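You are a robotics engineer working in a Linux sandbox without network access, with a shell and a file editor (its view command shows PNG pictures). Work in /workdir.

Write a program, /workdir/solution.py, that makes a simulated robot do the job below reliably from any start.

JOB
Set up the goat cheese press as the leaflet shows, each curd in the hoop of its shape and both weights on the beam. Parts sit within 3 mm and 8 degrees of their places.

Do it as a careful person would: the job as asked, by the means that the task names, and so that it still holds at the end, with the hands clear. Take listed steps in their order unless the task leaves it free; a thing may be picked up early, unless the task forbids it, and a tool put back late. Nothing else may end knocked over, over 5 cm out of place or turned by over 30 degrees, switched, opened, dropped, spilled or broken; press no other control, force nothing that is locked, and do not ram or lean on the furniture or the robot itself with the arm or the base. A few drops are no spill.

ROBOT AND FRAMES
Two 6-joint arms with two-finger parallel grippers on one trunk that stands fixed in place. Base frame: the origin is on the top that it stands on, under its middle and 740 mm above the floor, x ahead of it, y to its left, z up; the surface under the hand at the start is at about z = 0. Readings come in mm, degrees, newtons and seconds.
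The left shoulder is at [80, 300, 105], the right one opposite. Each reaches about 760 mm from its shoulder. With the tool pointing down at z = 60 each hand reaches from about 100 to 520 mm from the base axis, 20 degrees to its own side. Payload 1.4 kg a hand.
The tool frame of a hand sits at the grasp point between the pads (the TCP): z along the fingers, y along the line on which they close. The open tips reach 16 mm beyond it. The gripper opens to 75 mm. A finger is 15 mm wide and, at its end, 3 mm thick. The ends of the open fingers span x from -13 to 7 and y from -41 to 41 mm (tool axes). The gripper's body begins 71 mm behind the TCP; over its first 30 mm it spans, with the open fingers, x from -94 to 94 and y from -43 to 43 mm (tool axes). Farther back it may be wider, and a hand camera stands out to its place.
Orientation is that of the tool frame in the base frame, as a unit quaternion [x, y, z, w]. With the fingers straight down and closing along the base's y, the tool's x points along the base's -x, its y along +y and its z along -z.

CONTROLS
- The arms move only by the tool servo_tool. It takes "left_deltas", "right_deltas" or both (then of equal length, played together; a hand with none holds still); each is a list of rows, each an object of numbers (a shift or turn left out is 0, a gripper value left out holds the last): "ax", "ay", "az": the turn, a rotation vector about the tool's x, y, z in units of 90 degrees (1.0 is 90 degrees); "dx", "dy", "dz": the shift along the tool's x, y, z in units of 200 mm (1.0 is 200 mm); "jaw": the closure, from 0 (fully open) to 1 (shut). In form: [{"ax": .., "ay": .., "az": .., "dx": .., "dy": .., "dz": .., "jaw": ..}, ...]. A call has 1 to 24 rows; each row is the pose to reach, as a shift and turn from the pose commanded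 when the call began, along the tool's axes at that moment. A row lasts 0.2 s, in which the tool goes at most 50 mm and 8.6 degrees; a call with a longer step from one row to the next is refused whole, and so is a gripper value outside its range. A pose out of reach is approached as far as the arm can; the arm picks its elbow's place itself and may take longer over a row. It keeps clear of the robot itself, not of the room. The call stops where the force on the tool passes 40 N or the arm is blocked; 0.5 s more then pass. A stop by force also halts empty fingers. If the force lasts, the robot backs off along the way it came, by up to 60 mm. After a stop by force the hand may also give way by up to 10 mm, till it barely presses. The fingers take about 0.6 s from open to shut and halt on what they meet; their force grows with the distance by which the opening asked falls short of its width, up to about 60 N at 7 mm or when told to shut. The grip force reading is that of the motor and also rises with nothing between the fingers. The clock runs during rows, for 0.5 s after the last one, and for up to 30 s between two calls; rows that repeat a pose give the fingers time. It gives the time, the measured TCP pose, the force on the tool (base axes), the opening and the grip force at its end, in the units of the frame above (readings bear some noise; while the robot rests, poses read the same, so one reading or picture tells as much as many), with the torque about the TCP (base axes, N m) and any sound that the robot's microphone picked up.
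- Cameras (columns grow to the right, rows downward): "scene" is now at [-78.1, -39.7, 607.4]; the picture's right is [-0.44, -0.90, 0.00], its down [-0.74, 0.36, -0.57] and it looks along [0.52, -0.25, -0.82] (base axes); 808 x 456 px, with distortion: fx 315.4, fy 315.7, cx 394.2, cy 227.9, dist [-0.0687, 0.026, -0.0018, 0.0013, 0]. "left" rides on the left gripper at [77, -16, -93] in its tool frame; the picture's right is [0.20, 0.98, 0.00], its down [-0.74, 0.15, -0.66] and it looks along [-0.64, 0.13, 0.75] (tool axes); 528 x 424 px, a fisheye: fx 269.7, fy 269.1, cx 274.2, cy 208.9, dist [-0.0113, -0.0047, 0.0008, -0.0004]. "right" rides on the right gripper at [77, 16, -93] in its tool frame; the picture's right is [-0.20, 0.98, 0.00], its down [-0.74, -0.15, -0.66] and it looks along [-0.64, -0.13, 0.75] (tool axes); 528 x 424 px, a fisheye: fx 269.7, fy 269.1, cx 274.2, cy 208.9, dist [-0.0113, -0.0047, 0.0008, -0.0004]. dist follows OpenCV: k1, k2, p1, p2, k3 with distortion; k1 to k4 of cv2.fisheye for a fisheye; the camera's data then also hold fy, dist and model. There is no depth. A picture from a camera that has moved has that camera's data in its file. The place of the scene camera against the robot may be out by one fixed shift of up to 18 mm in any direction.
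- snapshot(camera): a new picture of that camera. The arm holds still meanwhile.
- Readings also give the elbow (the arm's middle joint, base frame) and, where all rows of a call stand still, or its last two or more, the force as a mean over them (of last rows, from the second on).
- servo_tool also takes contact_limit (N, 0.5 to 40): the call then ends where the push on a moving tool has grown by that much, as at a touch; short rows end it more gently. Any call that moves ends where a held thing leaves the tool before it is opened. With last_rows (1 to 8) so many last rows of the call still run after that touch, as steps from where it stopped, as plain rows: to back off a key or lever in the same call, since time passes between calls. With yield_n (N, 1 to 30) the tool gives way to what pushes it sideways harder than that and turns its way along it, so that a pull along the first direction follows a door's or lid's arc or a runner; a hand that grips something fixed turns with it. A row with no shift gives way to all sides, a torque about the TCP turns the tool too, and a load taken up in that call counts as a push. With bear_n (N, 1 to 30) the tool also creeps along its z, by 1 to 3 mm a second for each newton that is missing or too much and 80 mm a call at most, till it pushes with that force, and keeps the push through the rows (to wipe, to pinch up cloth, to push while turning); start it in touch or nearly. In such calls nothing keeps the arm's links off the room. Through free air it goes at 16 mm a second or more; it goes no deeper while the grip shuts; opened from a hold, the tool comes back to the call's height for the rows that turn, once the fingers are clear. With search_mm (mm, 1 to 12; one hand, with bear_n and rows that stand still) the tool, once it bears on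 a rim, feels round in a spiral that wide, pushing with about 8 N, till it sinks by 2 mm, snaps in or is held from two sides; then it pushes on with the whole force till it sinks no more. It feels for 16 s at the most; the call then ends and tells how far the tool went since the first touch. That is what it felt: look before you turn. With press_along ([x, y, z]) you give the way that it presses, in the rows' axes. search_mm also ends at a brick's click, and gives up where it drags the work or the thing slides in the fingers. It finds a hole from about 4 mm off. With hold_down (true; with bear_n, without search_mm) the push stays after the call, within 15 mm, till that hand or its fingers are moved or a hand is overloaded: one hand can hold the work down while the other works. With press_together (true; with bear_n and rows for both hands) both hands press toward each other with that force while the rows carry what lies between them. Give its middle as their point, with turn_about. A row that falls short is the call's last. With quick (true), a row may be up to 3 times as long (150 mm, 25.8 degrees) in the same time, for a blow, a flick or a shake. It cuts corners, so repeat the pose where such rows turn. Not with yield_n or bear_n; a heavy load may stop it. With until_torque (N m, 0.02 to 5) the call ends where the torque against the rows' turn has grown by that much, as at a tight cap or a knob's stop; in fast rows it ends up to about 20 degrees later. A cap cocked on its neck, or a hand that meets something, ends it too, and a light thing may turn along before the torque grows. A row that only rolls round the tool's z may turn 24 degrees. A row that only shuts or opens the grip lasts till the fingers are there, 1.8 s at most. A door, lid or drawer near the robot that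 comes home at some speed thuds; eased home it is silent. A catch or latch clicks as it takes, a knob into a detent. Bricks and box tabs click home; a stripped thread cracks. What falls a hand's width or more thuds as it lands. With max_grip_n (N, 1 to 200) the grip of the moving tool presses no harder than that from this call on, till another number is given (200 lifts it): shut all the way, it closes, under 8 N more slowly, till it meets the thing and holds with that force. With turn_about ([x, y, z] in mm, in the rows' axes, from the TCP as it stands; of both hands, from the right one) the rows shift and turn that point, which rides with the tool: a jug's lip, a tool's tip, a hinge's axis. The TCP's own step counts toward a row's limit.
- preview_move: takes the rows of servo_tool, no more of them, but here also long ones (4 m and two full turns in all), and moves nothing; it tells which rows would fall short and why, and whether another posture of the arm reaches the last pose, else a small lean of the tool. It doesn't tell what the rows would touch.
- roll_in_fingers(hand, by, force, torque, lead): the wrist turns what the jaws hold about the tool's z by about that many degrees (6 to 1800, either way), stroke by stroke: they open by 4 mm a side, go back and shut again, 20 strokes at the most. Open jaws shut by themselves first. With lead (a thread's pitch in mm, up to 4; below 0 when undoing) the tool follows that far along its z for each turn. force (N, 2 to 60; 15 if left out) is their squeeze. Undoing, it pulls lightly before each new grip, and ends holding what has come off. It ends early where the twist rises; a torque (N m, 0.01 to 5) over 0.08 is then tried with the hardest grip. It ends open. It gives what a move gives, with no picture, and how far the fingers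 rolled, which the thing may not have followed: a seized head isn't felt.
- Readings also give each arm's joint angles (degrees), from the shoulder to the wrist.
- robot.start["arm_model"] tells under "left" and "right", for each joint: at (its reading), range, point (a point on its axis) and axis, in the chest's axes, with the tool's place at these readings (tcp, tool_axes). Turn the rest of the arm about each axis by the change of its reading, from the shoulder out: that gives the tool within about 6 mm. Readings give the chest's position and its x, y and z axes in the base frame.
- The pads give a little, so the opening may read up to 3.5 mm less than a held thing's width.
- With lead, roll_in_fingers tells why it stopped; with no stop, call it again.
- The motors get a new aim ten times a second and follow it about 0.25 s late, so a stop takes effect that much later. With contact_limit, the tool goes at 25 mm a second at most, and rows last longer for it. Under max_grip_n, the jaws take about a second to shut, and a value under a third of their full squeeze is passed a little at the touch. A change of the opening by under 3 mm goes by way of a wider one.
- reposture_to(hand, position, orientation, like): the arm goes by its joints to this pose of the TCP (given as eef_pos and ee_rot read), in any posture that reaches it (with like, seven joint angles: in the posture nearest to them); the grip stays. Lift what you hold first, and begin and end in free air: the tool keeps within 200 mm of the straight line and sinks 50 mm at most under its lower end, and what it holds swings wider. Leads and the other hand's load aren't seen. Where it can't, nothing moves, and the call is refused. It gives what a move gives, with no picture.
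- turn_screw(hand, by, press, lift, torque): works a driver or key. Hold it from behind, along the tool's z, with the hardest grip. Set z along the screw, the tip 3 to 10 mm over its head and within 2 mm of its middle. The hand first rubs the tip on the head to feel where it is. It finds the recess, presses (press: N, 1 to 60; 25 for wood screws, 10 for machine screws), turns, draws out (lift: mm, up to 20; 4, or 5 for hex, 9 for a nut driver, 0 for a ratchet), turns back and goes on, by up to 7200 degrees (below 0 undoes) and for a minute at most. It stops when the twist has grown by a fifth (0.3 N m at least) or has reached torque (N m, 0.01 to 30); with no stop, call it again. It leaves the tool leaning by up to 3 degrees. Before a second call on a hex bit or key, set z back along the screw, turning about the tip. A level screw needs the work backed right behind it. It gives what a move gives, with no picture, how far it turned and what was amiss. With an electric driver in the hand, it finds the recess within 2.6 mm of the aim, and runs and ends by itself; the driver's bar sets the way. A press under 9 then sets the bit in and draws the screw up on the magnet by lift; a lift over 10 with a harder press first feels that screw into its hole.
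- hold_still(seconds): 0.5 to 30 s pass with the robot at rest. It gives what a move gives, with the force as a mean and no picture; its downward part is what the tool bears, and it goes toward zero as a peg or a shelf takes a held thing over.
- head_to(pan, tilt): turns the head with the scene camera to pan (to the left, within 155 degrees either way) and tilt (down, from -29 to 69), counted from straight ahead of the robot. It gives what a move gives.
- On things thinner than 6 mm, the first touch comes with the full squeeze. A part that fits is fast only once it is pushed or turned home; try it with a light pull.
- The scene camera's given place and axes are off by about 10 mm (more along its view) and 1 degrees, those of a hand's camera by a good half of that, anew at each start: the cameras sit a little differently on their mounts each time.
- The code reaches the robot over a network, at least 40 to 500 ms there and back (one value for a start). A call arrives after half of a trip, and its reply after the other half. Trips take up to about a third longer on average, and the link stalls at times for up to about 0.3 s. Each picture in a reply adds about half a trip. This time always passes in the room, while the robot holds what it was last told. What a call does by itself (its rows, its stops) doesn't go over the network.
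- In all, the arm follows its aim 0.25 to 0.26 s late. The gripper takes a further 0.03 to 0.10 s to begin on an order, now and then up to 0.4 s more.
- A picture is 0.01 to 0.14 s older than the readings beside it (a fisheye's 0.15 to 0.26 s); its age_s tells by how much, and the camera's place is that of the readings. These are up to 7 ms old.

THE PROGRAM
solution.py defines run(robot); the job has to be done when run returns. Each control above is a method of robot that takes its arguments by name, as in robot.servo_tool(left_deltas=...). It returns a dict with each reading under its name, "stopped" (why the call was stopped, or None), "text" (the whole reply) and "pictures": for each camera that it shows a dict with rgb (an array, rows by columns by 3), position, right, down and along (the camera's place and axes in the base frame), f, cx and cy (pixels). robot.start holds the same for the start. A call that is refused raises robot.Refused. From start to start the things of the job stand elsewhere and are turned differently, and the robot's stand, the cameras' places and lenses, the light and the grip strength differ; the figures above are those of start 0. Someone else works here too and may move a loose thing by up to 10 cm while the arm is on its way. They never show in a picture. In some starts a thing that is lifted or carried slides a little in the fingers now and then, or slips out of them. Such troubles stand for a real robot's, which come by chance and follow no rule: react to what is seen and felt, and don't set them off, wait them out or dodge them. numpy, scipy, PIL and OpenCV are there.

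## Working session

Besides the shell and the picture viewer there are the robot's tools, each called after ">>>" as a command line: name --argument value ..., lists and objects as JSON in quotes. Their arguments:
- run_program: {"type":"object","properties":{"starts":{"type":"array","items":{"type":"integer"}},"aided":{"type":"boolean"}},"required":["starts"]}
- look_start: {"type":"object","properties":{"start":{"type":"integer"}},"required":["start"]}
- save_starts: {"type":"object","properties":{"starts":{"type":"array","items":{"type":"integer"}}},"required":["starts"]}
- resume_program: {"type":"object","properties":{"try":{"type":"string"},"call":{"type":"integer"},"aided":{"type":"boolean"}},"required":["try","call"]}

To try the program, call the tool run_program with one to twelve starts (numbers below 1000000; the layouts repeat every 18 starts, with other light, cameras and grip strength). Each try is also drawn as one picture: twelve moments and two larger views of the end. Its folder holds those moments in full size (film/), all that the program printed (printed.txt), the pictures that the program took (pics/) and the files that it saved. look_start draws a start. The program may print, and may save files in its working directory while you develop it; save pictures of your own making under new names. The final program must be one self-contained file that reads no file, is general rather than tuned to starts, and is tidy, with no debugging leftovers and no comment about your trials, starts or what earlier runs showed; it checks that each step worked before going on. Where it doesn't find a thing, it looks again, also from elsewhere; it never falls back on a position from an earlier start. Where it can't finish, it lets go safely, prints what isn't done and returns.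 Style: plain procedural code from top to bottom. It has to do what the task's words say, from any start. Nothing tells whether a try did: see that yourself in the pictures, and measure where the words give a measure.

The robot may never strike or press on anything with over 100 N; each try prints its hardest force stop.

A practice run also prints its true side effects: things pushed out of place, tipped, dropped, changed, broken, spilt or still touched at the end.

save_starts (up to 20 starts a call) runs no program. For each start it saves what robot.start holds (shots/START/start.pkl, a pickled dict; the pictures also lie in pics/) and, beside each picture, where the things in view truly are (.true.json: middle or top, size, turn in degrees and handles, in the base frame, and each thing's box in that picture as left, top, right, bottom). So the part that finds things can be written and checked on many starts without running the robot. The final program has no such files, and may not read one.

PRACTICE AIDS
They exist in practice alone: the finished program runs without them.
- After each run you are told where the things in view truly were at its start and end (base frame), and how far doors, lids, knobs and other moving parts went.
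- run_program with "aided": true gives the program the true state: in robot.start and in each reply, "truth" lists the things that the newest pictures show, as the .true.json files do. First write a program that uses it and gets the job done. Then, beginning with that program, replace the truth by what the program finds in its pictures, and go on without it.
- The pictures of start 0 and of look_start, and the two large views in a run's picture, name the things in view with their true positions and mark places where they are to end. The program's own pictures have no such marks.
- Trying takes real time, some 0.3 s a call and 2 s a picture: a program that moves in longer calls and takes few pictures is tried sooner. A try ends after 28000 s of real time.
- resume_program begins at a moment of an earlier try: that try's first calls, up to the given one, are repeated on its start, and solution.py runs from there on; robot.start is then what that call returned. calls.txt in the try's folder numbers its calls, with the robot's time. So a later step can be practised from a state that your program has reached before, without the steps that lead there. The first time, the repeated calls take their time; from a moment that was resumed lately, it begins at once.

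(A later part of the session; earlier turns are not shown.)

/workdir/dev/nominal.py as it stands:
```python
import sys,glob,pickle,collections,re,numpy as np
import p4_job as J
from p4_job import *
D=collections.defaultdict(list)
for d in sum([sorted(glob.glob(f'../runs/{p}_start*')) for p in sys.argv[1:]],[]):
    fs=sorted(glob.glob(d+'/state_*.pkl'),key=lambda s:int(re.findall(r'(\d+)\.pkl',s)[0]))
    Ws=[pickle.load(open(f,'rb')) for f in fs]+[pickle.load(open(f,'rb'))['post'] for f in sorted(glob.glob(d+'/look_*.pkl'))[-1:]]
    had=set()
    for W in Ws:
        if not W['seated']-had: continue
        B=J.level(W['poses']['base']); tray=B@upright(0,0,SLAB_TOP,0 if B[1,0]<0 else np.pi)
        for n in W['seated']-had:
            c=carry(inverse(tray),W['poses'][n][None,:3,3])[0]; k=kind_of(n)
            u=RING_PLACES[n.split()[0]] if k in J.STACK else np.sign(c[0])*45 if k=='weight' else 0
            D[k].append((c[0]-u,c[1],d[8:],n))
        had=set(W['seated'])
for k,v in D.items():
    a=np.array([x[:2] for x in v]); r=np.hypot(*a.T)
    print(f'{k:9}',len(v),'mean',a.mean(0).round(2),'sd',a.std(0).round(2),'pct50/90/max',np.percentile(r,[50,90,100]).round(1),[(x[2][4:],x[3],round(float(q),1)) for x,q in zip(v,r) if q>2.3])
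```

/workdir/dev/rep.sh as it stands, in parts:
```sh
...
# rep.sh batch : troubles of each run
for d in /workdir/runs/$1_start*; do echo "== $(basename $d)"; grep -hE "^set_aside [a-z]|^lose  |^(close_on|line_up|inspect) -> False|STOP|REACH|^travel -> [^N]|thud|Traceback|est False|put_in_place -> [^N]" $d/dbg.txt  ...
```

>>> run_program --starts '[172,173,174,175,176,177,178,179,180,181]' --aided true

```text
start 172: the program ran to its end; ended at 976 s after 562 calls; force stops 0; side effects: none; picture: runs/030_start172/film.png
truly, at the start (base frame, mm): cheese press base middle [255.0, -268.0, 76.0], turned -92.0 degrees; whey tray middle [481.0, -98.0, 8.0], turned -82.0 degrees; round drain plate middle [247.0, -52.0, 8.0], turned -87.0 degrees; round cheese hoop middle [246.0, -622.0, 25.0], turned -88.0 degrees; round curd middle [272.0, -720.0, 23.0], turned -85.0 degrees; round follower middle [354.0, 70.0, 20.0], turned -110.0 degrees; oval drain plate middle [232.0, -505.0, 8.0], turned -84.0 degrees; oval cheese hoop middle [149.0, -26.0, 25.0], turned -99.0 degrees; oval curd middle [357.0, -723.0, 23.0], turned -101.0 degrees; oval follower middle [344.0, -584.0, 20.0], turned -87.0 degrees; square drain plate middle [356.0, -51.0, 8.0], turned -108.0 degrees; square cheese hoop middle [330.0, -507.0, 25.0], turned -99.0 degrees; square curd middle [187.0, -717.0, 23.0], turned -88.0 degrees; square follower middle [383.0, 163.0, 20.0], turned -85.0 degrees; press beam middle [440.0, -427.0, 20.0], turned -87.0 degrees; iron weight middle [518.0, 87.0, 16.0], turned -119.0 degrees
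truly, at the end (base frame, mm): cheese press base middle [255.0, -268.0, 76.0], turned -92.0 degrees; whey tray middle [255.0, -268.0, 30.0], turned -91.0 degrees; round drain plate middle [257.0, -190.0, 34.0], turned 167.0 degrees; round cheese hoop middle [257.0, -190.0, 58.0], turned -51.0 degrees; round curd middle [256.0, -190.0, 56.0], turned -11.0 degrees; round follower middle [257.0, -190.0, 91.0], turned -130.0 degrees; oval drain plate middle [255.0, -269.0, 34.0], turned 89.0 degrees; oval cheese hoop middle [255.0, -269.0, 58.0], turned -91.0 degrees; oval follower middle [255.0, -270.0, 91.0], turned 89.0 degrees; square drain plate middle [253.0, -346.0, 34.0], turned 178.0 degrees; square cheese hoop middle [253.0, -346.0, 58.0], turned -2.0 degrees; square follower middle [253.0, -346.0, 91.0], turned 178.0 degrees; press beam middle [440.0, -427.0, 20.0], turned -87.0 degrees; iron weight middle [518.0, 87.0, 16.0], turned -119.0 degrees; iron weight middle [523.0, -364.0, 16.0], turned -103.0 degrees; cheese press leaflet middle [683.0, -99.0, 133.0], turned -93.0 degrees
laid round hoop lean
FAILED TRY round hoop call 216
round hoop: put down to be taken anew
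laid round curd lean
FAILED TRY round curd call 337
round curd: put down to be taken anew
FAILED TRY oval curd call 388
oval curd: put down to be taken anew
laid oval curd side
FAILED TRY oval curd call 409
oval curd: put down to be taken anew
FAILED TRY oval curd call 428
oval curd: put down to be taken anew
laid oval follower lean
FAILED TRY oval follower call 529
oval follower: put down to be taken anew
real 1556 sim 976.2 calls 562 looks 152

start 173: the program ran to its end; ended at 1337 s after 665 calls; force stops 0; side effects: none; picture: runs/030_start173/film.png
truly, at the start (base frame, mm): cheese press base middle [282.0, -281.0, 76.0], turned -94.0 degrees; whey tray middle [464.0, -98.0, 8.0], turned -98.0 degrees; round drain plate middle [241.0, -56.0, 8.0], turned -97.0 degrees; round cheese hoop middle [336.0, -519.0, 25.0], turned -88.0 degrees; round curd middle [367.0, -730.0, 23.0], turned -70.0 degrees; round follower middle [343.0, 15.0, 20.0], turned -114.0 degrees; oval drain plate middle [153.0, -451.0, 8.0], turned -115.0 degrees; oval cheese hoop middle [269.0, 38.0, 25.0], turned -90.0 degrees; oval curd middle [450.0, -711.0, 23.0], turned -86.0 degrees; oval follower middle [290.0, -604.0, 20.0], turned -102.0 degrees; square drain plate middle [353.0, -66.0, 8.0], turned -88.0 degrees; square cheese hoop middle [239.0, -508.0, 25.0], turned -123.0 degrees; square curd middle [284.0, -748.0, 23.0], turned -73.0 degrees; square follower middle [343.0, 109.0, 20.0], turned -56.0 degrees; press beam middle [480.0, -461.0, 20.0], turned -90.0 degrees; iron weight middle [442.0, 121.0, 16.0], turned -80.0 degrees
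truly, at the end (base frame, mm): cheese press base middle [282.0, -281.0, 76.0], turned -94.0 degrees; whey tray middle [282.0, -282.0, 29.0], turned -94.0 degrees; round drain plate middle [288.0, -204.0, 33.0], turned 145.0 degrees; round cheese hoop middle [287.0, -204.0, 58.0], turned -66.0 degrees; round follower middle [288.0, -204.0, 91.0], turned -139.0 degrees; oval drain plate middle [281.0, -283.0, 33.0], turned 86.0 degrees; oval cheese hoop middle [281.0, -283.0, 58.0], turned -94.0 degrees; oval follower middle [281.0, -283.0, 91.0], turned -94.0 degrees; square drain plate middle [276.0, -360.0, 33.0], turned 176.0 degrees; square cheese hoop middle [276.0, -359.0, 58.0], turned -4.0 degrees; square follower middle [276.0, -359.0, 91.0], turned -94.0 degrees; press beam middle [282.0, -282.0, 131.0], turned 86.0 degrees; iron weight middle [442.0, 121.0, 16.0], turned -80.0 degrees; iron weight middle [285.0, -237.0, 142.0], turned 22.0 degrees; cheese press leaflet middle [658.0, -62.0, 133.0], turned -94.0 degrees
laid round hoop lean
FAILED TRY round hoop call 208
round hoop: put down to be taken anew
FAILED TRY square curd call 302
square curd: put down to be taken anew
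laid square curd side
FAILED TRY square curd call 322
square curd: put down to be taken anew
FAILED TRY square curd call 342
square curd: put down to be taken anew
laid round curd lean
FAILED TRY round curd call 396
round curd: put down to be taken anew
laid first weight side
FAILED TRY first weight call 582
first weight: put down to be taken anew
FAILED TRY first weight call 630
first weight: put down to be taken anew
real 2066 sim 1336.5 calls 665 looks 178

start 174: the program ran to its end; ended at 1161 s after 603 calls; force stops 0; side effects: none; picture: runs/030_start174/film.png
truly, at the start (base frame, mm): cheese press base middle [259.0, -285.0, 76.0], turned -94.0 degrees; whey tray middle [481.0, -99.0, 8.0], turned -89.0 degrees; round drain plate middle [153.0, -54.0, 8.0], turned -52.0 degrees; round cheese hoop middle [176.0, -612.0, 25.0], turned -73.0 degrees; round curd middle [280.0, -727.0, 23.0], turned -84.0 degrees; round follower middle [272.0, 28.0, 20.0], turned -94.0 degrees; oval drain plate middle [223.0, -516.0, 8.0], turned -91.0 degrees; oval cheese hoop middle [167.0, 49.0, 25.0], turned -91.0 degrees; oval curd middle [365.0, -729.0, 23.0], turned -100.0 degrees; oval follower middle [323.0, -609.0, 20.0], turned -92.0 degrees; square drain plate middle [345.0, -49.0, 8.0], turned -85.0 degrees; square cheese hoop middle [327.0, -517.0, 25.0], turned -95.0 degrees; square curd middle [195.0, -726.0, 23.0], turned -87.0 degrees; square follower middle [227.0, 152.0, 20.0], turned -84.0 degrees; press beam middle [445.0, -415.0, 20.0], turned -98.0 degrees; iron weight middle [461.0, 77.0, 16.0], turned -61.0 degrees
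truly, at the end (base frame, mm): cheese press base middle [259.0, -285.0, 76.0], turned -94.0 degrees; whey tray middle [259.0, -284.0, 29.0], turned -94.0 degrees; round drain plate middle [264.0, -206.0, 33.0], turned -173.0 degrees; round cheese hoop middle [263.0, -207.0, 58.0], turned -40.0 degrees; round follower middle [264.0, -207.0, 91.0], turned -134.0 degrees; oval drain plate middle [258.0, -285.0, 33.0], turned -93.0 degrees; oval cheese hoop middle [258.0, -286.0, 58.0], turned -93.0 degrees; oval curd middle [257.0, -286.0, 56.0], turned -93.0 degrees; oval follower middle [259.0, -286.0, 91.0], turned -93.0 degrees; square drain plate middle [253.0, -362.0, 33.0], turned 176.0 degrees; square cheese hoop middle [253.0, -363.0, 58.0], turned -4.0 degrees; square follower middle [253.0, -363.0, 91.0], turned 176.0 degrees; press beam middle [259.0, -285.0, 131.0], turned 86.0 degrees; iron weight middle [461.0, 77.0, 16.0], turned -61.0 degrees; iron weight middle [263.0, -240.0, 142.0], turned 2.0 degrees; cheese press leaflet middle [677.0, -8.0, 133.0], turned -88.0 degrees
laid square hoop lean
FAILED TRY square hoop call 167
square hoop: put down to be taken anew
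FAILED TRY square hoop call 187
square hoop: put down to be taken anew
laid square curd lean
FAILED TRY square curd call 312
square curd: put down to be taken anew
laid round curd side
FAILED TRY round curd call 367
round curd: put down to be taken anew
laid first weight side
FAILED TRY first weight call 560
first weight: put down to be taken anew
real 1874 sim 1161.0 calls 603 looks 161

start 175: the program ran to its end; ended at 923 s after 485 calls; force stops 0; side effects: none; picture: runs/030_start175/film.png
truly, at the start (base frame, mm): cheese press base middle [275.0, -288.0, 76.0], turned -83.0 degrees; whey tray middle [459.0, -128.0, 8.0], turned -86.0 degrees; round drain plate middle [228.0, -63.0, 8.0], turned -90.0 degrees; round cheese hoop middle [256.0, -614.0, 25.0], turned -95.0 degrees; round curd middle [371.0, -730.0, 23.0], turned -93.0 degrees; round follower middle [236.0, 21.0, 20.0], turned -50.0 degrees; oval drain plate middle [145.0, -410.0, 8.0], turned -88.0 degrees; oval cheese hoop middle [138.0, 13.0, 25.0], turned -84.0 degrees; oval curd middle [454.0, -744.0, 23.0], turned -109.0 degrees; oval follower middle [257.0, -530.0, 20.0], turned -86.0 degrees; square drain plate middle [353.0, -60.0, 8.0], turned -74.0 degrees; square cheese hoop middle [345.0, -494.0, 25.0], turned -88.0 degrees; square curd middle [287.0, -715.0, 23.0], turned -96.0 degrees; square follower middle [353.0, 123.0, 20.0], turned -113.0 degrees; press beam middle [463.0, -449.0, 20.0], turned -95.0 degrees; iron weight middle [478.0, 67.0, 16.0], turned -67.0 degrees
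truly, at the end (base frame, mm): cheese press base middle [275.0, -288.0, 76.0], turned -83.0 degrees; whey tray middle [275.0, -287.0, 30.0], turned -83.0 degrees; round drain plate middle [266.0, -210.0, 34.0], turned 166.0 degrees; round cheese hoop middle [266.0, -211.0, 58.0], turned -62.0 degrees; round curd middle [266.0, -210.0, 56.0], turned 34.0 degrees; round follower middle [236.0, 21.0, 20.0], turned -50.0 degrees; oval drain plate middle [275.0, -288.0, 34.0], turned -84.0 degrees; oval cheese hoop middle [274.0, -289.0, 58.0], turned 96.0 degrees; oval curd middle [530.0, -352.0, 18.0], turned -104.0 degrees; square drain plate middle [284.0, -365.0, 34.0], turned -173.0 degrees; square cheese hoop middle [284.0, -365.0, 58.0], turned 97.0 degrees; square curd middle [283.0, -365.0, 56.0], turned 98.0 degrees; square follower middle [353.0, 123.0, 20.0], turned -113.0 degrees; press beam middle [463.0, -449.0, 20.0], turned -95.0 degrees; iron weight middle [478.0, 67.0, 16.0], turned -67.0 degrees; iron weight middle [566.0, -389.0, 16.0], turned -83.0 degrees
laid round plate lean
FAILED TRY round plate call 101
round plate: put down to be taken anew
laid square hoop side
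FAILED TRY square hoop call 199
square hoop: put down to be taken anew
FAILED TRY square hoop call 224
square hoop: put down to be taken anew
FAILED TRY square curd call 342
square curd: put down to be taken anew
laid square curd side
FAILED TRY square curd call 363
square curd: put down to be taken anew
laid oval curd lean
FAILED TRY oval curd call 447
oval curd: put down to be taken anew
FAILED TRY oval curd call 463
oval curd: not taken up
FAILED TRY oval curd call 467
oval curd: not taken up
FAILED TRY oval curd call 471
oval curd: not taken up
FAILED TRY oval curd call 475
oval curd: not taken up
FAILED TRY oval curd call 479
oval curd: not taken up
FAILED TRY oval curd call 483
oval curd: not taken up
Not done: oval curd
real 1464 sim 923.0 calls 485 looks 132

start 176: the program ran to its end; ended at 558 s after 280 calls; force stops 0; side effects: none; picture: runs/030_start176/film.png
truly, at the start (base frame, mm): cheese press base middle [289.0, -292.0, 76.0], turned -88.0 degrees; whey tray middle [502.0, -136.0, 8.0], turned -87.0 degrees; round drain plate middle [161.0, -44.0, 8.0], turned -114.0 degrees; round cheese hoop middle [277.0, -593.0, 25.0], turned -96.0 degrees; round curd middle [308.0, -745.0, 23.0], turned -79.0 degrees; round follower middle [326.0, 32.0, 20.0], turned -86.0 degrees; oval drain plate middle [173.0, -466.0, 8.0], turned -114.0 degrees; oval cheese hoop middle [230.0, 60.0, 25.0], turned -128.0 degrees; oval curd middle [393.0, -739.0, 23.0], turned -95.0 degrees; oval follower middle [350.0, -593.0, 20.0], turned -94.0 degrees; square drain plate middle [355.0, -68.0, 8.0], turned -102.0 degrees; square cheese hoop middle [274.0, -511.0, 25.0], turned -72.0 degrees; square curd middle [223.0, -750.0, 23.0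], turned -82.0 degrees; square follower middle [422.0, 63.0, 20.0], turned -56.0 degrees; press beam middle [442.0, -436.0, 20.0], turned -84.0 degrees; iron weight middle [528.0, 75.0, 16.0], turned -80.0 degrees
truly, at the end (base frame, mm): cheese press base middle [289.0, -292.0, 76.0], turned -88.0 degrees; whey tray middle [289.0, -292.0, 30.0], turned -88.0 degrees; round drain plate middle [286.0, -214.0, 34.0], turned 128.0 degrees; round follower middle [326.0, 32.0, 20.0], turned -86.0 degrees; oval drain plate middle [288.0, -294.0, 34.0], turned 92.0 degrees; oval cheese hoop middle [230.0, 60.0, 25.0], turned -128.0 degrees; oval follower middle [350.0, -593.0, 20.0], turned -94.0 degrees; square drain plate middle [291.0, -371.0, 34.0], turned -178.0 degrees; square curd middle [223.0, -750.0, 23.0], turned -82.0 degrees; square follower middle [422.0, 63.0, 20.0], turned -56.0 degrees; press beam middle [442.0, -436.0, 20.0], turned -84.0 degrees; iron weight middle [528.0, 75.0, 16.0], turned -80.0 degrees; iron weight middle [546.0, -384.0, 16.0], turned -117.0 degrees; cheese press leaflet middle [679.0, -118.0, 133.0], turned -89.0 degrees
laid square hoop side
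FAILED TRY square hoop call 212
square hoop: put down to be taken anew
FAILED TRY square hoop call 217
square hoop: no longer where it was seen
FAILED TRY square hoop call 240
square hoop: put down to be taken anew
FAILED TRY square hoop call 246
square hoop: not taken up
FAILED TRY square hoop call 268
square hoop: put down to be taken anew
FAILED TRY square hoop call 274
square hoop: not taken up
FAILED TRY square hoop call 278
square hoop: not taken up
Not done: square hoop, round hoop, oval hoop, square curd, round curd, oval curd, square follower, round follower, oval follower, beam, first weight
real 967 sim 557.5 calls 280 looks 76

start 177: the program ran to its end; ended at 1064 s after 559 calls; force stops 0; side effects: none; picture: runs/030_start177/film.png
truly, at the start (base frame, mm): cheese press base middle [271.0, -282.0, 76.0], turned -76.0 degrees; whey tray middle [461.0, -165.0, 8.0], turned -80.0 degrees; round drain plate middle [249.0, -54.0, 8.0], turned -106.0 degrees; round cheese hoop middle [177.0, -552.0, 25.0], turned -99.0 degrees; round curd middle [302.0, -745.0, 23.0], turned -109.0 degrees; round follower middle [247.0, 33.0, 20.0], turned -56.0 degrees; oval drain plate middle [262.0, -511.0, 8.0], turned -115.0 degrees; oval cheese hoop middle [146.0, 12.0, 25.0], turned -65.0 degrees; oval curd middle [378.0, -782.0, 23.0], turned -125.0 degrees; oval follower middle [350.0, -600.0, 20.0], turned -95.0 degrees; square drain plate middle [341.0, -41.0, 8.0], turned -83.0 degrees; square cheese hoop middle [360.0, -502.0, 25.0], turned -90.0 degrees; square curd middle [225.0, -708.0, 23.0], turned -112.0 degrees; square follower middle [345.0, 114.0, 20.0], turned -64.0 degrees; press beam middle [430.0, -469.0, 20.0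], turned -89.0 degrees; iron weight middle [436.0, 51.0, 16.0], turned -86.0 degrees
truly, at the end (base frame, mm): cheese press base middle [271.0, -282.0, 76.0], turned -76.0 degrees; whey tray middle [270.0, -281.0, 30.0], turned -76.0 degrees; round drain plate middle [251.0, -206.0, 34.0], turned 164.0 degrees; round cheese hoop middle [250.0, -206.0, 58.0], turned -16.0 degrees; round follower middle [250.0, -206.0, 91.0], turned -95.0 degrees; oval drain plate middle [270.0, -282.0, 34.0], turned 105.0 degrees; oval cheese hoop middle [271.0, -282.0, 58.0], turned 106.0 degrees; oval curd middle [270.0, -282.0, 56.0], turned 105.0 degrees; oval follower middle [271.0, -282.0, 91.0], turned -75.0 degrees; square drain plate middle [290.0, -357.0, 34.0], turned -166.0 degrees; square cheese hoop middle [290.0, -357.0, 58.0], turned 14.0 degrees; square follower middle [290.0, -357.0, 91.0], turned -166.0 degrees; press beam middle [430.0, -469.0, 20.0], turned -89.0 degrees; iron weight middle [436.0, 51.0, 16.0], turned -86.0 degrees; iron weight middle [535.0, -404.0, 16.0], turned -62.0 degrees; cheese press leaflet middle [680.0, -32.0, 133.0], turned -87.0 degrees
laid round hoop side
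FAILED TRY round hoop call 210
round hoop: put down to be taken anew
FAILED TRY round hoop call 233
round hoop: put down to be taken anew
laid square curd side
FAILED TRY square curd call 318
square curd: put down to be taken anew
laid oval curd lean
FAILED TRY oval curd call 405
oval curd: put down to be taken anew
FAILED TRY oval curd call 424
oval curd: put down to be taken anew
laid oval follower lean
FAILED TRY oval follower call 528
oval follower: put down to be taken anew
real 1664 sim 1063.7 calls 559 looks 149

start 178: the program ran to its end; ended at 1206 s after 652 calls; force stops 0; side effects: none; picture: runs/030_start178/film.png
truly, at the start (base frame, mm): cheese press base middle [312.0, -269.0, 76.0], turned -92.0 degrees; whey tray middle [447.0, -96.0, 8.0], turned -90.0 degrees; round drain plate middle [217.0, -57.0, 8.0], turned -87.0 degrees; round cheese hoop middle [142.0, -543.0, 25.0], turned -121.0 degrees; round curd middle [344.0, -726.0, 23.0], turned -84.0 degrees; round follower middle [342.0, 46.0, 20.0], turned -108.0 degrees; oval drain plate middle [158.0, -449.0, 8.0], turned -103.0 degrees; oval cheese hoop middle [243.0, 46.0, 25.0], turned -109.0 degrees; oval curd middle [429.0, -728.0, 23.0], turned -100.0 degrees; oval follower middle [328.0, -584.0, 20.0], turned -97.0 degrees; square drain plate middle [339.0, -41.0, 8.0], turned -86.0 degrees; square cheese hoop middle [285.0, -480.0, 25.0], turned -89.0 degrees; square curd middle [259.0, -724.0, 23.0], turned -87.0 degrees; square follower middle [311.0, 173.0, 20.0], turned -81.0 degrees; press beam middle [460.0, -457.0, 20.0], turned -85.0 degrees; iron weight middle [450.0, 109.0, 16.0], turned -56.0 degrees
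truly, at the end (base frame, mm): cheese press base middle [312.0, -269.0, 76.0], turned -92.0 degrees; whey tray middle [312.0, -268.0, 30.0], turned -92.0 degrees; round drain plate middle [315.0, -191.0, 34.0], turned 169.0 degrees; round cheese hoop middle [315.0, -191.0, 58.0], turned -90.0 degrees; round follower middle [315.0, -192.0, 91.0], turned -138.0 degrees; oval drain plate middle [312.0, -270.0, 34.0], turned 89.0 degrees; oval cheese hoop middle [313.0, -270.0, 58.0], turned -91.0 degrees; oval follower middle [312.0, -271.0, 91.0], turned 89.0 degrees; square drain plate middle [309.0, -346.0, 34.0], turned 177.0 degrees; square cheese hoop middle [309.0, -346.0, 58.0], turned -93.0 degrees; square follower middle [309.0, -345.0, 91.0], turned 177.0 degrees; press beam middle [461.0, -456.0, 20.0], turned -85.0 degrees; iron weight middle [450.0, 109.0, 16.0], turned -56.0 degrees; iron weight middle [550.0, -387.0, 16.0], turned -82.0 degrees; cheese press leaflet middle [633.0, -98.0, 133.0], turned -87.0 degrees
laid square hoop side
FAILED TRY square hoop call 173
square hoop: put down to be taken anew
FAILED TRY square hoop call 198
square hoop: put down to be taken anew
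laid round curd lean
FAILED TRY round curd call 361
round curd: put down to be taken anew
FAILED TRY oval curd call 416
oval curd: put down to be taken anew
laid oval curd side
FAILED TRY oval curd call 440
oval curd: put down to be taken anew
FAILED TRY oval curd call 462
oval curd: put down to be taken anew
laid oval follower lean
FAILED TRY oval follower call 579
oval follower: put down to be taken anew
FAILED TRY oval follower call 602
oval follower: no longer where it was seen
real 1980 sim 1205.9 calls 652 looks 172

start 179: the program ran to its end; ended at 600 s after 350 calls; force stops 0; side effects: none; picture: runs/030_start179/film.png
truly, at the start (base frame, mm): cheese press base middle [282.0, -291.0, 76.0], turned -82.0 degrees; whey tray middle [453.0, -115.0, 8.0], turned -89.0 degrees; round drain plate middle [150.0, -102.0, 8.0], turned -100.0 degrees; round cheese hoop middle [274.0, -597.0, 25.0], turned -72.0 degrees; round curd middle [278.0, -750.0, 23.0], turned -66.0 degrees; round follower middle [336.0, 45.0, 20.0], turned -81.0 degrees; oval drain plate middle [187.0, -538.0, 8.0], turned -99.0 degrees; oval cheese hoop middle [162.0, 23.0, 25.0], turned -69.0 degrees; oval curd middle [359.0, -725.0, 23.0], turned -82.0 degrees; oval follower middle [371.0, -601.0, 20.0], turned -87.0 degrees; square drain plate middle [346.0, -49.0, 8.0], turned -92.0 degrees; square cheese hoop middle [377.0, -515.0, 25.0], turned -113.0 degrees; square curd middle [197.0, -774.0, 23.0], turned -69.0 degrees; square follower middle [292.0, 180.0, 20.0], turned -65.0 degrees; press beam middle [468.0, -467.0, 20.0], turned -95.0 degrees; iron weight middle [477.0, 63.0, 16.0], turned -87.0 degrees
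truly, at the end (base frame, mm): cheese press base middle [282.0, -291.0, 76.0], turned -82.0 degrees; whey tray middle [284.0, -291.0, 30.0], turned -82.0 degrees; round drain plate middle [272.0, -213.0, 34.0], turned 105.0 degrees; round cheese hoop middle [272.0, -213.0, 58.0], turned -42.0 degrees; round curd middle [278.0, -750.0, 23.0], turned -66.0 degrees; round follower middle [336.0, 45.0, 20.0], turned -81.0 degrees; oval drain plate middle [283.0, -292.0, 34.0], turned 98.0 degrees; oval cheese hoop middle [396.0, -545.0, 22.0], turned 57.0 degrees; oval curd middle [359.0, -725.0, 23.0], turned -82.0 degrees; square drain plate middle [294.0, -368.0, 34.0], turned -172.0 degrees; square cheese hoop middle [294.0, -368.0, 58.0], turned 98.0 degrees; square curd middle [197.0, -774.0, 23.0], turned -69.0 degrees; square follower middle [292.0, 180.0, 20.0], turned -65.0 degrees; press beam middle [468.0, -467.0, 20.0], turned -95.0 degrees; iron weight middle [477.0, 63.0, 16.0], turned -87.0 degrees; iron weight middle [567.0, -444.0, 16.0], turned -70.0 degrees
FAILED TRY square plate call 86
square plate: not right in its seat
FAILED TRY oval plate call 192
oval plate: not right in its seat
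laid oval hoop lean
FAILED TRY oval hoop call 324
oval hoop: put down to be taken anew
FAILED TRY oval hoop call 328
oval hoop: not taken up
FAILED TRY oval hoop call 332
oval hoop: not taken up
FAILED TRY oval hoop call 336
oval hoop: not taken up
FAILED TRY oval hoop call 340
oval hoop: not taken up
FAILED TRY oval hoop call 344
oval hoop: not taken up
FAILED TRY oval hoop call 348
oval hoop: not taken up
Not done: oval hoop, square curd, round curd, oval curd, square follower, round follower
real 1013 sim 600.1 calls 350 looks 98

start 180: the program ran to its end; ended at 605 s after 292 calls; force stops 0; side effects: none; picture: runs/030_start180/film.png
truly, at the start (base frame, mm): cheese press base middle [310.0, -290.0, 76.0], turned -96.0 degrees; whey tray middle [452.0, -115.0, 8.0], turned -89.0 degrees; round drain plate middle [244.0, -54.0, 8.0], turned -67.0 degrees; round cheese hoop middle [137.0, -471.0, 25.0], turned -114.0 degrees; round curd middle [317.0, -724.0, 23.0], turned -87.0 degrees; round follower middle [337.0, 66.0, 20.0], turned -71.0 degrees; oval drain plate middle [239.0, -512.0, 8.0], turned -73.0 degrees; oval cheese hoop middle [231.0, 61.0, 25.0], turned -82.0 degrees; oval curd middle [402.0, -730.0, 23.0], turned -103.0 degrees; oval follower middle [352.0, -586.0, 20.0], turned -73.0 degrees; square drain plate middle [355.0, -68.0, 8.0], turned -84.0 degrees; square cheese hoop middle [357.0, -502.0, 25.0], turned -96.0 degrees; square curd middle [232.0, -719.0, 23.0], turned -90.0 degrees; square follower middle [316.0, 176.0, 20.0], turned -109.0 degrees; press beam middle [436.0, -454.0, 20.0], turned -87.0 degrees; iron weight middle [459.0, 63.0, 16.0], turned -102.0 degrees
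truly, at the end (base frame, mm): cheese press base middle [310.0, -290.0, 76.0], turned -96.0 degrees; whey tray middle [309.0, -290.0, 30.0], turned -96.0 degrees; round drain plate middle [317.0, -212.0, 34.0], turned -174.0 degrees; round cheese hoop middle [317.0, -212.0, 58.0], turned -87.0 degrees; round follower middle [337.0, 66.0, 20.0], turned -71.0 degrees; oval drain plate middle [309.0, -292.0, 34.0], turned 84.0 degrees; oval cheese hoop middle [380.0, -440.0, 33.0], turned 75.0 degrees; oval follower middle [352.0, -586.0, 20.0], turned -73.0 degrees; square drain plate middle [302.0, -367.0, 34.0], turned 174.0 degrees; square cheese hoop middle [301.0, -367.0, 58.0], turned -6.0 degrees; square follower middle [316.0, 176.0, 20.0], turned -109.0 degrees; press beam middle [436.0, -454.0, 20.0], turned -87.0 degrees; iron weight middle [459.0, 63.0, 16.0], turned -102.0 degrees; iron weight middle [528.0, -298.0, 16.0], turned -107.0 degrees
laid oval hoop lean
FAILED TRY oval hoop call 264
oval hoop: put down to be taken anew
FAILED TRY oval hoop call 271
oval hoop: not taken up
FAILED TRY oval hoop call 275
oval hoop: not taken up
FAILED TRY oval hoop call 279
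oval hoop: not taken up
FAILED TRY oval hoop call 283
oval hoop: not taken up
FAILED TRY oval hoop call 287
oval hoop: not taken up
FAILED TRY oval hoop call 291
oval hoop: not taken up
Not done: oval hoop, square curd, round curd, oval curd, square follower, round follower, oval follower, beam, first weight
real 979 sim 604.4 calls 292 looks 80

start 181: the program ran to its end; ended at 420 s after 212 calls; force stops 0; side effects: none; picture: runs/030_start181/film.png
truly, at the start (base frame, mm): cheese press base middle [279.0, -271.0, 76.0], turned -85.0 degrees; whey tray middle [450.0, -101.0, 8.0], turned -87.0 degrees; round drain plate middle [257.0, -45.0, 8.0], turned -85.0 degrees; round cheese hoop middle [255.0, -622.0, 25.0], turned -103.0 degrees; round curd middle [437.0, -707.0, 23.0], turned -77.0 degrees; round follower middle [263.0, 81.0, 20.0], turned -96.0 degrees; oval drain plate middle [161.0, -508.0, 8.0], turned -79.0 degrees; oval cheese hoop middle [187.0, 33.0, 25.0], turned -88.0 degrees; oval curd middle [522.0, -698.0, 23.0], turned -93.0 degrees; oval follower middle [334.0, -601.0, 20.0], turned -99.0 degrees; square drain plate middle [340.0, -38.0, 8.0], turned -90.0 degrees; square cheese hoop middle [311.0, -522.0, 25.0], turned -82.0 degrees; square follower middle [271.0, 173.0, 20.0], turned -118.0 degrees; press beam middle [439.0, -421.0, 20.0], turned -92.0 degrees; iron weight middle [444.0, 95.0, 16.0], turned -56.0 degrees; iron weight middle [527.0, -440.0, 16.0], turned -62.0 degrees
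truly, at the end (base frame, mm): cheese press base middle [279.0, -271.0, 76.0], turned -85.0 degrees; whey tray middle [280.0, -270.0, 30.0], turned -85.0 degrees; round drain plate middle [273.0, -193.0, 34.0], turned 178.0 degrees; round follower middle [263.0, 81.0, 20.0], turned -96.0 degrees; oval drain plate middle [279.0, -272.0, 34.0], turned 95.0 degrees; oval cheese hoop middle [187.0, 33.0, 25.0], turned -88.0 degrees; oval follower middle [334.0, -601.0, 20.0], turned -99.0 degrees; square drain plate middle [287.0, -348.0, 34.0], turned -175.0 degrees; square cheese hoop middle [379.0, -320.0, 35.0], turned -96.0 degrees; square follower middle [271.0, 173.0, 20.0], turned -118.0 degrees; press beam middle [439.0, -421.0, 20.0], turned -92.0 degrees; iron weight middle [444.0, 95.0, 16.0], turned -56.0 degrees; iron weight middle [527.0, -440.0, 16.0], turned -62.0 degrees; cheese press leaflet middle [648.0, -56.0, 133.0], turned -98.0 degrees
laid square hoop lean
FAILED TRY square hoop call 185
square hoop: put down to be taken anew
FAILED TRY square hoop call 191
square hoop: not taken up
FAILED TRY square hoop call 195
square hoop: not taken up
FAILED TRY square hoop call 199
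square hoop: not taken up
FAILED TRY square hoop call 203
square hoop: not taken up
FAILED TRY square hoop call 207
square hoop: not taken up
FAILED TRY square hoop call 211
square hoop: not taken up
Not done: square hoop, round hoop, oval hoop, square curd, round curd, oval curd, square follower, round follower, oval follower, beam, first weight
real 752 sim 420.0 calls 212 looks 61
```

```bash
cd /workdir; cp old3/solution_024.py solution.py; cd dev; for d in ../runs/030_start*; do echo "== $(basename $d)"; grep -hE "^(LAID|NO LAY|GRASP)|^put_in_place -> [^N]|^close_on -> False|^travel -> no|STOP" $d/dbg.txt | sed -e 's/put_in_place -> /> /; s/put down to be taken anew/aside/' | cut -c1-70 | uniq -c | sed 's/^ *1 //; s/^ *//' | tr '\n' '|'; echo; done
```

```text
== 030_start172
LAID round hoop lean|> aside|GRASP round hoop tilt 11 0|GRASP round hoop tilt 25 0|GRASP round hoop tilt 26 0|LAID round curd lean|> aside|GRASP round curd tilt 33 40|> aside|LAID oval curd side|> aside|GRASP oval curd tilt 90 60|> aside|GRASP oval curd tilt 0 0|LAID oval follower lean|> aside|GRASP oval follower tilt 36 0|
== 030_start173
LAID round hoop lean|> aside|GRASP round hoop tilt 11 0|GRASP round hoop tilt 25 0|> aside|LAID square curd side|> aside|GRASP square curd tilt 89 55|> aside|GRASP square curd tilt 0 5|LAID round curd lean|> aside|GRASP round curd tilt 34 50|LAID first weight side|> aside|GRASP first weight tilt 88 50|#627 t1264 6r 23.8mm  {'contact_limit': 18} -> [170.7 -166.7 39.4] F|> aside|GRASP first weight tilt 0 10|
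== 030_start174
LAID square hoop lean|> aside|GRASP square hoop tilt 89 80|> aside|GRASP square hoop tilt 0 5|LAID square curd lean|> aside|GRASP square curd tilt 38 10|LAID round curd side|> aside|GRASP round curd tilt 90 50|LAID first weight side|> aside|GRASP first weight tilt 86 45|
== 030_start175
LAID round plate lean|> aside|GRASP round plate tilt 21 0|LAID square hoop side|> aside|GRASP square hoop tilt 79 None|GRASP square hoop tilt 101 85|GRASP square hoop tilt 90 80|> aside|GRASP square hoop tilt 0 5|> aside|LAID square curd side|> aside|GRASP square curd tilt 93 50|LAID oval curd lean|> aside|GRASP oval curd tilt 7 15|close_on -> False|> not taken up|2 GRASP oval curd tilt 90 None|> not taken up|GRASP oval curd tilt 91 None|GRASP oval curd tilt 89 None|> not taken up|GRASP oval curd tilt 91 None|GRASP oval curd tilt 89 None|> not taken up|GRASP oval curd tilt 89 None|GRASP oval curd tilt 91 None|> not taken up|2 GRASP oval curd tilt 90 None|> not taken up|
== 030_start176
LAID square hoop side|> aside|GRASP square hoop tilt 1 0|> no longer where it was seen|GRASP square hoop tilt 64 50|GRASP square hoop tilt 73 70|> aside|GRASP square hoop tilt 72 None|GRASP square hoop tilt 108 None|> not taken up|GRASP square hoop tilt 76 50|GRASP square hoop tilt 85 65|> aside|GRASP square hoop tilt 85 None|GRASP square hoop tilt 95 None|> not taken up|GRASP square hoop tilt 95 None|GRASP square hoop tilt 85 None|> not taken up|
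== 030_start177
LAID round hoop side|> aside|GRASP round hoop tilt 90 75|> aside|GRASP round hoop tilt 0 0|LAID square curd side|> aside|GRASP square curd tilt 90 50|LAID oval curd lean|> aside|GRASP oval curd tilt 88 None|GRASP oval curd tilt 92 85|> aside|GRASP oval curd tilt 0 5|LAID oval follower lean|> aside|GRASP oval follower tilt 26 30|
== 030_start178
LAID square hoop side|> aside|GRASP square hoop tilt 86 80|> aside|GRASP square hoop tilt 0 5|LAID round curd lean|> aside|GRASP round curd tilt 35 50|> aside|travel -> no free way|LAID oval curd side|> aside|GRASP oval curd tilt 90 70|> aside|GRASP oval curd tilt 0 0|LAID oval follower lean|> aside|GRASP oval follower tilt 49 5|> no longer where it was seen|GRASP oval follower tilt 31 15|
== 030_start179
2 > not right in its seat|LAID oval hoop lean|> aside|2 GRASP oval hoop tilt 90 None|> not taken up|2 GRASP oval hoop tilt 90 None|> not taken up|2 GRASP oval hoop tilt 90 None|> not taken up|2 GRASP oval hoop tilt 90 None|> not taken up|2 GRASP oval hoop tilt 90 None|> not taken up|2 GRASP oval hoop tilt 90 None|> not taken up|
== 030_start180
LAID oval hoop lean|> aside|GRASP oval hoop tilt 56 None|GRASP oval hoop tilt 124 None|> not taken up|GRASP oval hoop tilt 55 None|GRASP oval hoop tilt 125 None|> not taken up|GRASP oval hoop tilt 55 None|GRASP oval hoop tilt 125 None|> not taken up|GRASP oval hoop tilt 55 None|GRASP oval hoop tilt 125 None|> not taken up|GRASP oval hoop tilt 56 None|GRASP oval hoop tilt 124 None|> not taken up|GRASP oval hoop tilt 56 None|GRASP oval hoop tilt 124 None|> not taken up|
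== 030_start181
LAID square hoop lean|> aside|GRASP square hoop tilt 91 None|GRASP square hoop tilt 89 None|> not taken up|GRASP square hoop tilt 91 None|GRASP square hoop tilt 89 None|> not taken up|GRASP square hoop tilt 91 None|GRASP square hoop tilt 89 None|> not taken up|GRASP square hoop tilt 91 None|GRASP square hoop tilt 89 None|> not taken up|GRASP square hoop tilt 91 None|GRASP square hoop tilt 89 None|> not taken up|2 GRASP square hoop tilt 90 None|> not taken up|
```

```bash
cd /workdir/dev; export OMP_NUM_THREADS=1; grep -hE "^SEATED|^put_in_place|^set_aside [a-z]" ../runs/030_start179/dbg.txt | head -24 | cut -c1-150; echo; awk '/^LAID/{p=1} p' ../runs/030_start176/dbg.txt | grep -E "^ L|GRASP|^put_in|^close_on ->|^set_aside|vs seat|STOP" | sed -e 's/ play.*//' | cut -c1-170 | head -60
```

```text
put_in_place tray (call 18, real 153s)
SEATED? tray est True [1.0 -0.0 0.0 -0.2] true True [1.0 -0.1 0.0 0.0 0.0]
put_in_place -> None
put_in_place square plate (call 48, real 237s)
SEATED? square plate est False [1.8 0.1 0.1 0.2] true True [0.5 -1.9 0.0 0.0 0.0]
SEATED? square plate est False [1.6 1.5 1.3 -0.0] true True [0.5 -1.9 0.0 0.0 0.0]
put_in_place -> not right in its seat
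put_in_place square plate (call 86, real 339s)
SEATED? square plate est True [0.3 0.0 0.0 0.2] true True [0.6 -1.0 0.0 0.0 0.0]
put_in_place -> None
put_in_place round plate (call 120, real 414s)
SEATED? round plate est True [0.1 0.0 0.0 0.0] true True [0.2 -0.2 0.0 0.0 0.0]
put_in_place -> None
put_in_place oval plate (call 161, real 505s)
SEATED? oval plate est False [1.6 0.0 0.0 0.1] true True [-0.7 2.0 0.0 0.0 0.0]
SEATED? oval plate est False [2.2 0.3 0.4 0.8] true True [-0.7 2.0 0.0 0.0 0.0]
put_in_place -> not right in its seat
put_in_place oval plate (call 192, real 572s)
SEATED? oval plate est True [0.7 0.1 0.0 -0.3] true True [0.1 0.9 0.0 0.0 0.0]
put_in_place -> None
put_in_place square hoop (call 236, real 662s)
SEATED? square hoop est True [0.3 0.1 0.1 -0.2] true True [-0.1 1.2 0.0 0.0 0.0]
put_in_place -> None
put_in_place round hoop (call 275, real 783s)

 L51 tra95/2 bas95/5 rh84/4 sc93/6 bea!63/2 oc88/2 rc86/2 lea100/4 boa100/1 of100/1 op100/1 sp100/2 rp100/3 new sh 
put_in_place -> put down to be taken anew
put_in_place square hoop (call 212, real 692s)
 L52 tra87/2 bea98/1 bas95/0 of100/0 sf100/1 fw98/0 sw98/0 op100/2 rp100/1 sp100/0  MISSING {'square hoop'}
GRASP square hoop tilt 1 0
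 L53 tra78/4 bas87/0 bea97/1 sh!18/3 sw99/1 of100/1 fw100/1 sp97/1 op100/1 rp100/0 rh!40/0 boa100/1  MISSING {'square hoop'}
put_in_place -> no longer where it was seen
put_in_place square hoop (call 217, real 734s)
 L54 tra89/1 bas92/1 bea99/0 rh96/3 rc90/1 oc88/1 sf100/1 of100/0 rf100/0 sw98/1 fw99/0 boa93/0 lea100/1 op100/0 rp100/0 sp100/0 new sh 
 L55 of98/0 bea100/0 sc99/2 tra86/1 rh82/1 bas83/0 boa100/0 sw97/0 oc100/1 new sh 
GRASP square hoop tilt 64 50
 L56 sh+28/18 of99/0 bas93/1 rh98/1 bea100/0  
GRASP square hoop tilt 73 70
 L57 of100/4 rh98/0 bea100/0 sh!51/3 bas93/0 boa100/0  
 L58 of100/1 sh!51/5 bas97/0 rh97/0  
close_on -> True
 L59 of100/2 sh!47/2 rh84/1 bas97/0 bea100/0  
    sh vs seat [-65.8 -109.3 -2.7] [72.6 -1.2] inhand [34.4 0.0 23.9]  | truth z [13.0, 65.0] tilt 90 err [-1.8 -5.3 -0.7 0.5]
set_aside square hoop (call 234, real 803s)
 L60 oc89/2 of100/1 rh!66/2 bas95/0 bea99/0 tra88/1 sh!25/15 rc89/1  
    sh vs seat [-108.5 -45.3 -2.3] [31.8 -0.8] inhand [34.4 0.0 23.9] [0.0 0.0 0.0] | truth z [12.0, 86.0] tilt 90 err [-1.5 -4.5 3.5 0.9]
set_aside -> None
 L61 sc86/2 oc90/1 of100/1 bas91/2 bea100/0 rh79/1 tra91/0 boa100/2 sp100/0  MISSING {'square hoop'}
put_in_place -> put down to be taken anew
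put_in_place square hoop (call 240, real 829s)
 L62 tra84/1 bea100/1 rh86/1 bas94/2 sc84/2 rc87/1 sw99/0 boa100/0 sp100/0 new sh 
 L63 of99/1 rh87/1 bas92/1 oc99/0 tra!60/1  MISSING {'square hoop'}
GRASP square hoop tilt 72 None
GRASP square hoop tilt 108 None
 L64 bas89/1 tra83/1 sh+58/20 bea100/0  
put_in_place -> not taken up
put_in_place square hoop (call 246, real 865s)
 L65 tra80/5 bas95/1 bea100/1 rh93/1 new sh 
GRASP square hoop tilt 76 50
 L66 sh+44/19 bas86/1 tra88/1 of100/0  
GRASP square hoop tilt 85 65
 L67 bas93/1 tra84/0 sh77/4 of100/0  
 L68 bas88/1 tra78/3 sh75/14  
close_on -> True
 L69 bas90/0 tra73/1 sh!70/24  
    sh vs seat [-109.5 -55.2 1.7] [85.5 -1.1] inhand [33.3 0.0 25.9]  | truth z [15.0, 67.0] tilt 90 err [-2.4 -1.2 -3.8 2.6]
set_aside square hoop (call 261, real 897s)
 L70 rh86/2 of100/0 oc90/1 bas99/2 rc89/1 sh!60/28 bea100/0  
    sh vs seat [-135.6 -67.9 -0.5] [32.5 -1.2] inhand [33.3 0.0 25.9] [0.0 0.0 0.0] | truth z [18.0, 92.0] tilt 91 err [-2.3 -3.3 -0.8 3.5]
set_aside -> None
 L71 oc91/1 rh85/1 of100/0 bas91/3 sc94/1 boa98/1 tra92/0 bea100/0 rc90/0  MISSING {'square hoop'}
put_in_place -> put down to be taken anew
put_in_place square hoop (call 268, real 921s)
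 L72 tra82/2 bea100/0 rh88/1 bas94/1 sc84/1 rc91/0 sw98/0 boa100/0 sp100/0 op100/1 new sh 
 L73 rh86/0 bas97/1 new sh 
GRASP square hoop tilt 85 None
GRASP square hoop tilt 95 None
 L74 rh87/2 of100/0 bas85/1 sh100/2 rc99/0 boa100/0 tra91/0  
put_in_place -> not taken up
put_in_place square hoop (call 274, real 949s)
 L75 rh88/1 of100/0 bas85/0 rc99/0 boa100/0 new sh 
GRASP square hoop tilt 95 None
GRASP square hoop tilt 85 None
 L76 rh85/0 sh87/1 bas98/1  
put_in_place -> not taken up
```

```bash
cd /workdir/dev; export OMP_NUM_THREADS=1; python3 nominal.py 030; python3 nominal.py 027 028
```

```text
tray      10 mean [ 0.22 -0.01] sd [0.51 0.4 ] pct50/90/max [0.6 1.  1. ] []
plate     30 mean [ 0.13 -0.41] sd [0.69 0.67] pct50/90/max [0.9 1.4 2.1] []
hoop      22 mean [-0.14 -0.19] sd [0.72 0.65] pct50/90/max [0.9 1.2 2. ] []
curd      17 mean [-0.21 -0.67] sd [0.49 1.05] pct50/90/max [0.9 1.8 3.7] [('start177', 'round curd', 3.7), ('start177', 'oval curd', 2.4)]
follower  15 mean [-0.03 -0.12] sd [0.67 0.52] pct50/90/max [0.4 1.6 2. ] []
beam      2 mean [0.42 0.02] sd [0.05 0.06] pct50/90/max [0.4 0.5 0.5] []
weight    2 mean [0.5  0.84] sd [0.43 0.65] pct50/90/max [1.2 1.4 1.5] []
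tray      24 mean [0.04 0.09] sd [0.54 0.68] pct50/90/max [0.8 1.3 1.3] []
plate     72 mean [-0.06 -0.54] sd [0.75 0.82] pct50/90/max [1.1 1.8 2.3] []
hoop      72 mean [-0.11 -0.28] sd [0.63 0.54] pct50/90/max [0.8 1.3 1.9] []
curd      71 mean [-0.03 -0.29] sd [0.6 0.7] pct50/90/max [0.8 1.3 2.2] []
follower  69 mean [ 0.03 -0.05] sd [0.43 0.62] pct50/90/max [0.6 1.2 1.8] []
beam      23 mean [-0.05  0.09] sd [0.54 0.4 ] pct50/90/max [0.6 0.9 1.6] []
weight    46 mean [-0.12 -0.1 ] sd [0.41 0.58] pct50/90/max [0.6 1.1 1.6] []
```

```bash
cd /workdir/dev; export OMP_NUM_THREADS=1; grep -h "^SEATED" ../runs/030_start177/dbg.txt | cut -c1-120; awk '/^put_in_place round curd/{p=1} /^put_in_place oval curd/{p=0} p' ../runs/030_start177/dbg.txt | grep -E "^ L|vs seat" | sed -e 's/ play.*//' | cut -c1-170 | tail -9; python3 - <<'EOF'
import glob,re,numpy as np,collections
for b in ('023','024','027','028','030'):
    D=collections.defaultdict(list)
    for f in glob.glob(f'../runs/{b}_start*/dbg.txt'):
        for l in open(f):
            m=re.match(r'SEATED\? ([a-z ]+) est True \[(.*?)\] true \w+ \[(.*?)\]',l)
            if m: t=np.array(m[3].split(),float); D[m[1].split()[-1]].append(np.hypot(*t[:2]))
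    print(b,{k:(len(v),round(np.mean(v),1).item(),round(max(v),1).item()) for k,v in D.items()})
EOF
```

```text
SEATED? tray est True [1.0 -0.1 0.1 0.4] true True [-1.2 -0.7 0.0 0.0 0.0]
SEATED? square plate est True [1.1 0.0 0.0 -0.4] true True [-1.1 -1.6 0.0 0.0 0.0]
SEATED? round plate est True [0.6 0.0 0.0 0.0] true True [-0.6 -1.0 0.0 0.0 0.0]
SEATED? oval plate est True [1.2 0.1 0.0 0.8] true True [-1.2 -1.0 0.0 0.0 1.0]
SEATED? square hoop est True [0.2 0.1 0.0 0.0] true True [0.1 -0.9 0.0 0.0 1.0]
SEATED? round hoop est True [0.6 -0.3 0.1 0.0] true False [-0.6 -1.0 0.0 180.0 0.0]
SEATED? oval hoop est True [1.2 0.0 0.0 0.2] true True [-2.2 -0.7 0.0 0.0 1.0]
SEATED? square curd est True [1.5 0.0 0.1 -0.7] true False [-0.1 2.2 0.0 180.0 0.0]
SEATED? round curd est False [3.3 0.0 0.2 0.0] true True [-2.0 -2.7 0.0 0.0 0.0]
SEATED? round curd est True [2.6 -0.4 0.8 0.0] true True [-2.0 -2.7 0.0 0.0 0.0]
SEATED? oval curd est True [1.4 -0.1 0.0 -0.0] true False [-1.5 -1.9 0.0 180.0 1.0]
SEATED? square follower est True [0.2 -0.0 0.1 0.2] true True [-0.6 0.3 0.0 0.0 0.0]
SEATED? round follower est True [0.6 -0.0 0.2 0.0] true True [-0.8 -2.0 0.0 0.0 0.0]
SEATED? oval follower est True [0.7 -0.0 0.3 0.7] true True [-1.0 0.0 0.0 0.0 1.0]
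SEATED? square follower est True [0.2 0.1 0.7 0.3] true True [-0.6 0.3 0.0 0.0 0.0]
SEATED? round follower est True [0.4 -0.1 0.9 0.0] true True [-0.8 -2.0 0.0 0.0 0.0]
SEATED? oval follower est True [0.7 -0.0 0.3 0.7] true True [-1.0 0.0 0.0 0.0 1.0]
    rc vs seat [1.2 -0.9 54.2] [0.1 0.0] inhand [6.4 -0.0 30.1] [-0.1 0.1 0.0] | truth z [95.0, 125.0] tilt 0 err [0.0 -0.4 0.7 0.6]
 L98 tra83/1 bas94/1 boa100/0 rh80/2 rc86/0 sw98/3 bea96/0 oc86/0 sh96/7 of100/0 oh95/0  
    rc vs seat [-0.3 0.2 47.1] [0.2 0.0] inhand [6.4 -0.1 30.2] [-0.1 0.1 0.0] | truth z [88.0, 118.0] tilt 0 err [0.5 -0.3 0.6 0.6]
 L99 tra83/0 bas91/0 boa100/0 rh81/8 bea98/2 sw92/3 rc74/0 oc86/0 of100/0 oh85/1 sh100/3  
    rc vs seat [0.4 0.1 31.2] [0.2 0.0] inhand [6.4 -0.1 30.2] [-0.1 0.2 0.0] | truth z [72.0, 102.0] tilt 0 err [0.2 -0.3 0.7 0.6]
 L100 bas98/2 tra77/0 oh77/1 rh+53/7 rc100/9 sh79/5 bea100/0  
    rc vs seat [-3.3 0.4 0.0] [0.2 0.0] | truth z [41.0, 71.0] tilt 0 err [0.6 -0.7 0.5 0.7]
 L101 bas79/0 tra78/1 bea97/0 sh93/9 oc88/1 boa100/0 oh93/2 rh81/11 of100/1 fw98/2 lea100/2 sw96/3 sf100/0 rf100/0 rc95/0  
    rc vs seat [-2.5 0.3 -0.4] [0.8 0.0] | truth z [41.0, 71.0] tilt 0 err [0.4 -0.6 0.1 0.7]
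023 {'tray': (12, 1.0, 1.4), 'plate': (36, 1.5, 2.7), 'hoop': (36, 1.3, 3.2), 'curd': (36, 1.5, 3.0), 'follower': (36, 1.2, 3.2), 'beam': (22, 1.0, 1.4), 'weight': (44, 61.1, 402.0)}
024 {'tray': (12, 0.7, 1.4), 'plate': (36, 1.0, 2.2), 'hoop': (37, 1.0, 2.3), 'curd': (38, 1.0, 2.1), 'follower': (36, 1.1, 2.3), 'beam': (25, 1.0, 1.4), 'weight': (48, 55.6, 394.4)}
027 {'tray': (12, 0.9, 1.4), 'plate': (36, 1.3, 3.1), 'hoop': (36, 1.0, 2.2), 'curd': (36, 1.1, 2.5), 'follower': (36, 0.9, 2.2), 'beam': (24, 0.5, 1.4), 'weight': (48, 39.8, 402.0)}
028 {'tray': (12, 1.0, 1.4), 'plate': (36, 1.3, 2.9), 'hoop': (37, 0.9, 1.9), 'curd': (37, 1.0, 2.8), 'follower': (33, 1.0, 2.2), 'beam': (23, 0.7, 1.0), 'weight': (44, 60.0, 394.4)}
030 {'tray': (10, 0.5, 1.4), 'plate': (30, 1.1, 2.4), 'hoop': (22, 1.0, 2.3), 'curd': (17, 1.2, 3.4), 'follower': (24, 1.1, 2.2), 'beam': (4, 0.3, 1.0), 'weight': (4, 382.2, 390.1)}
```

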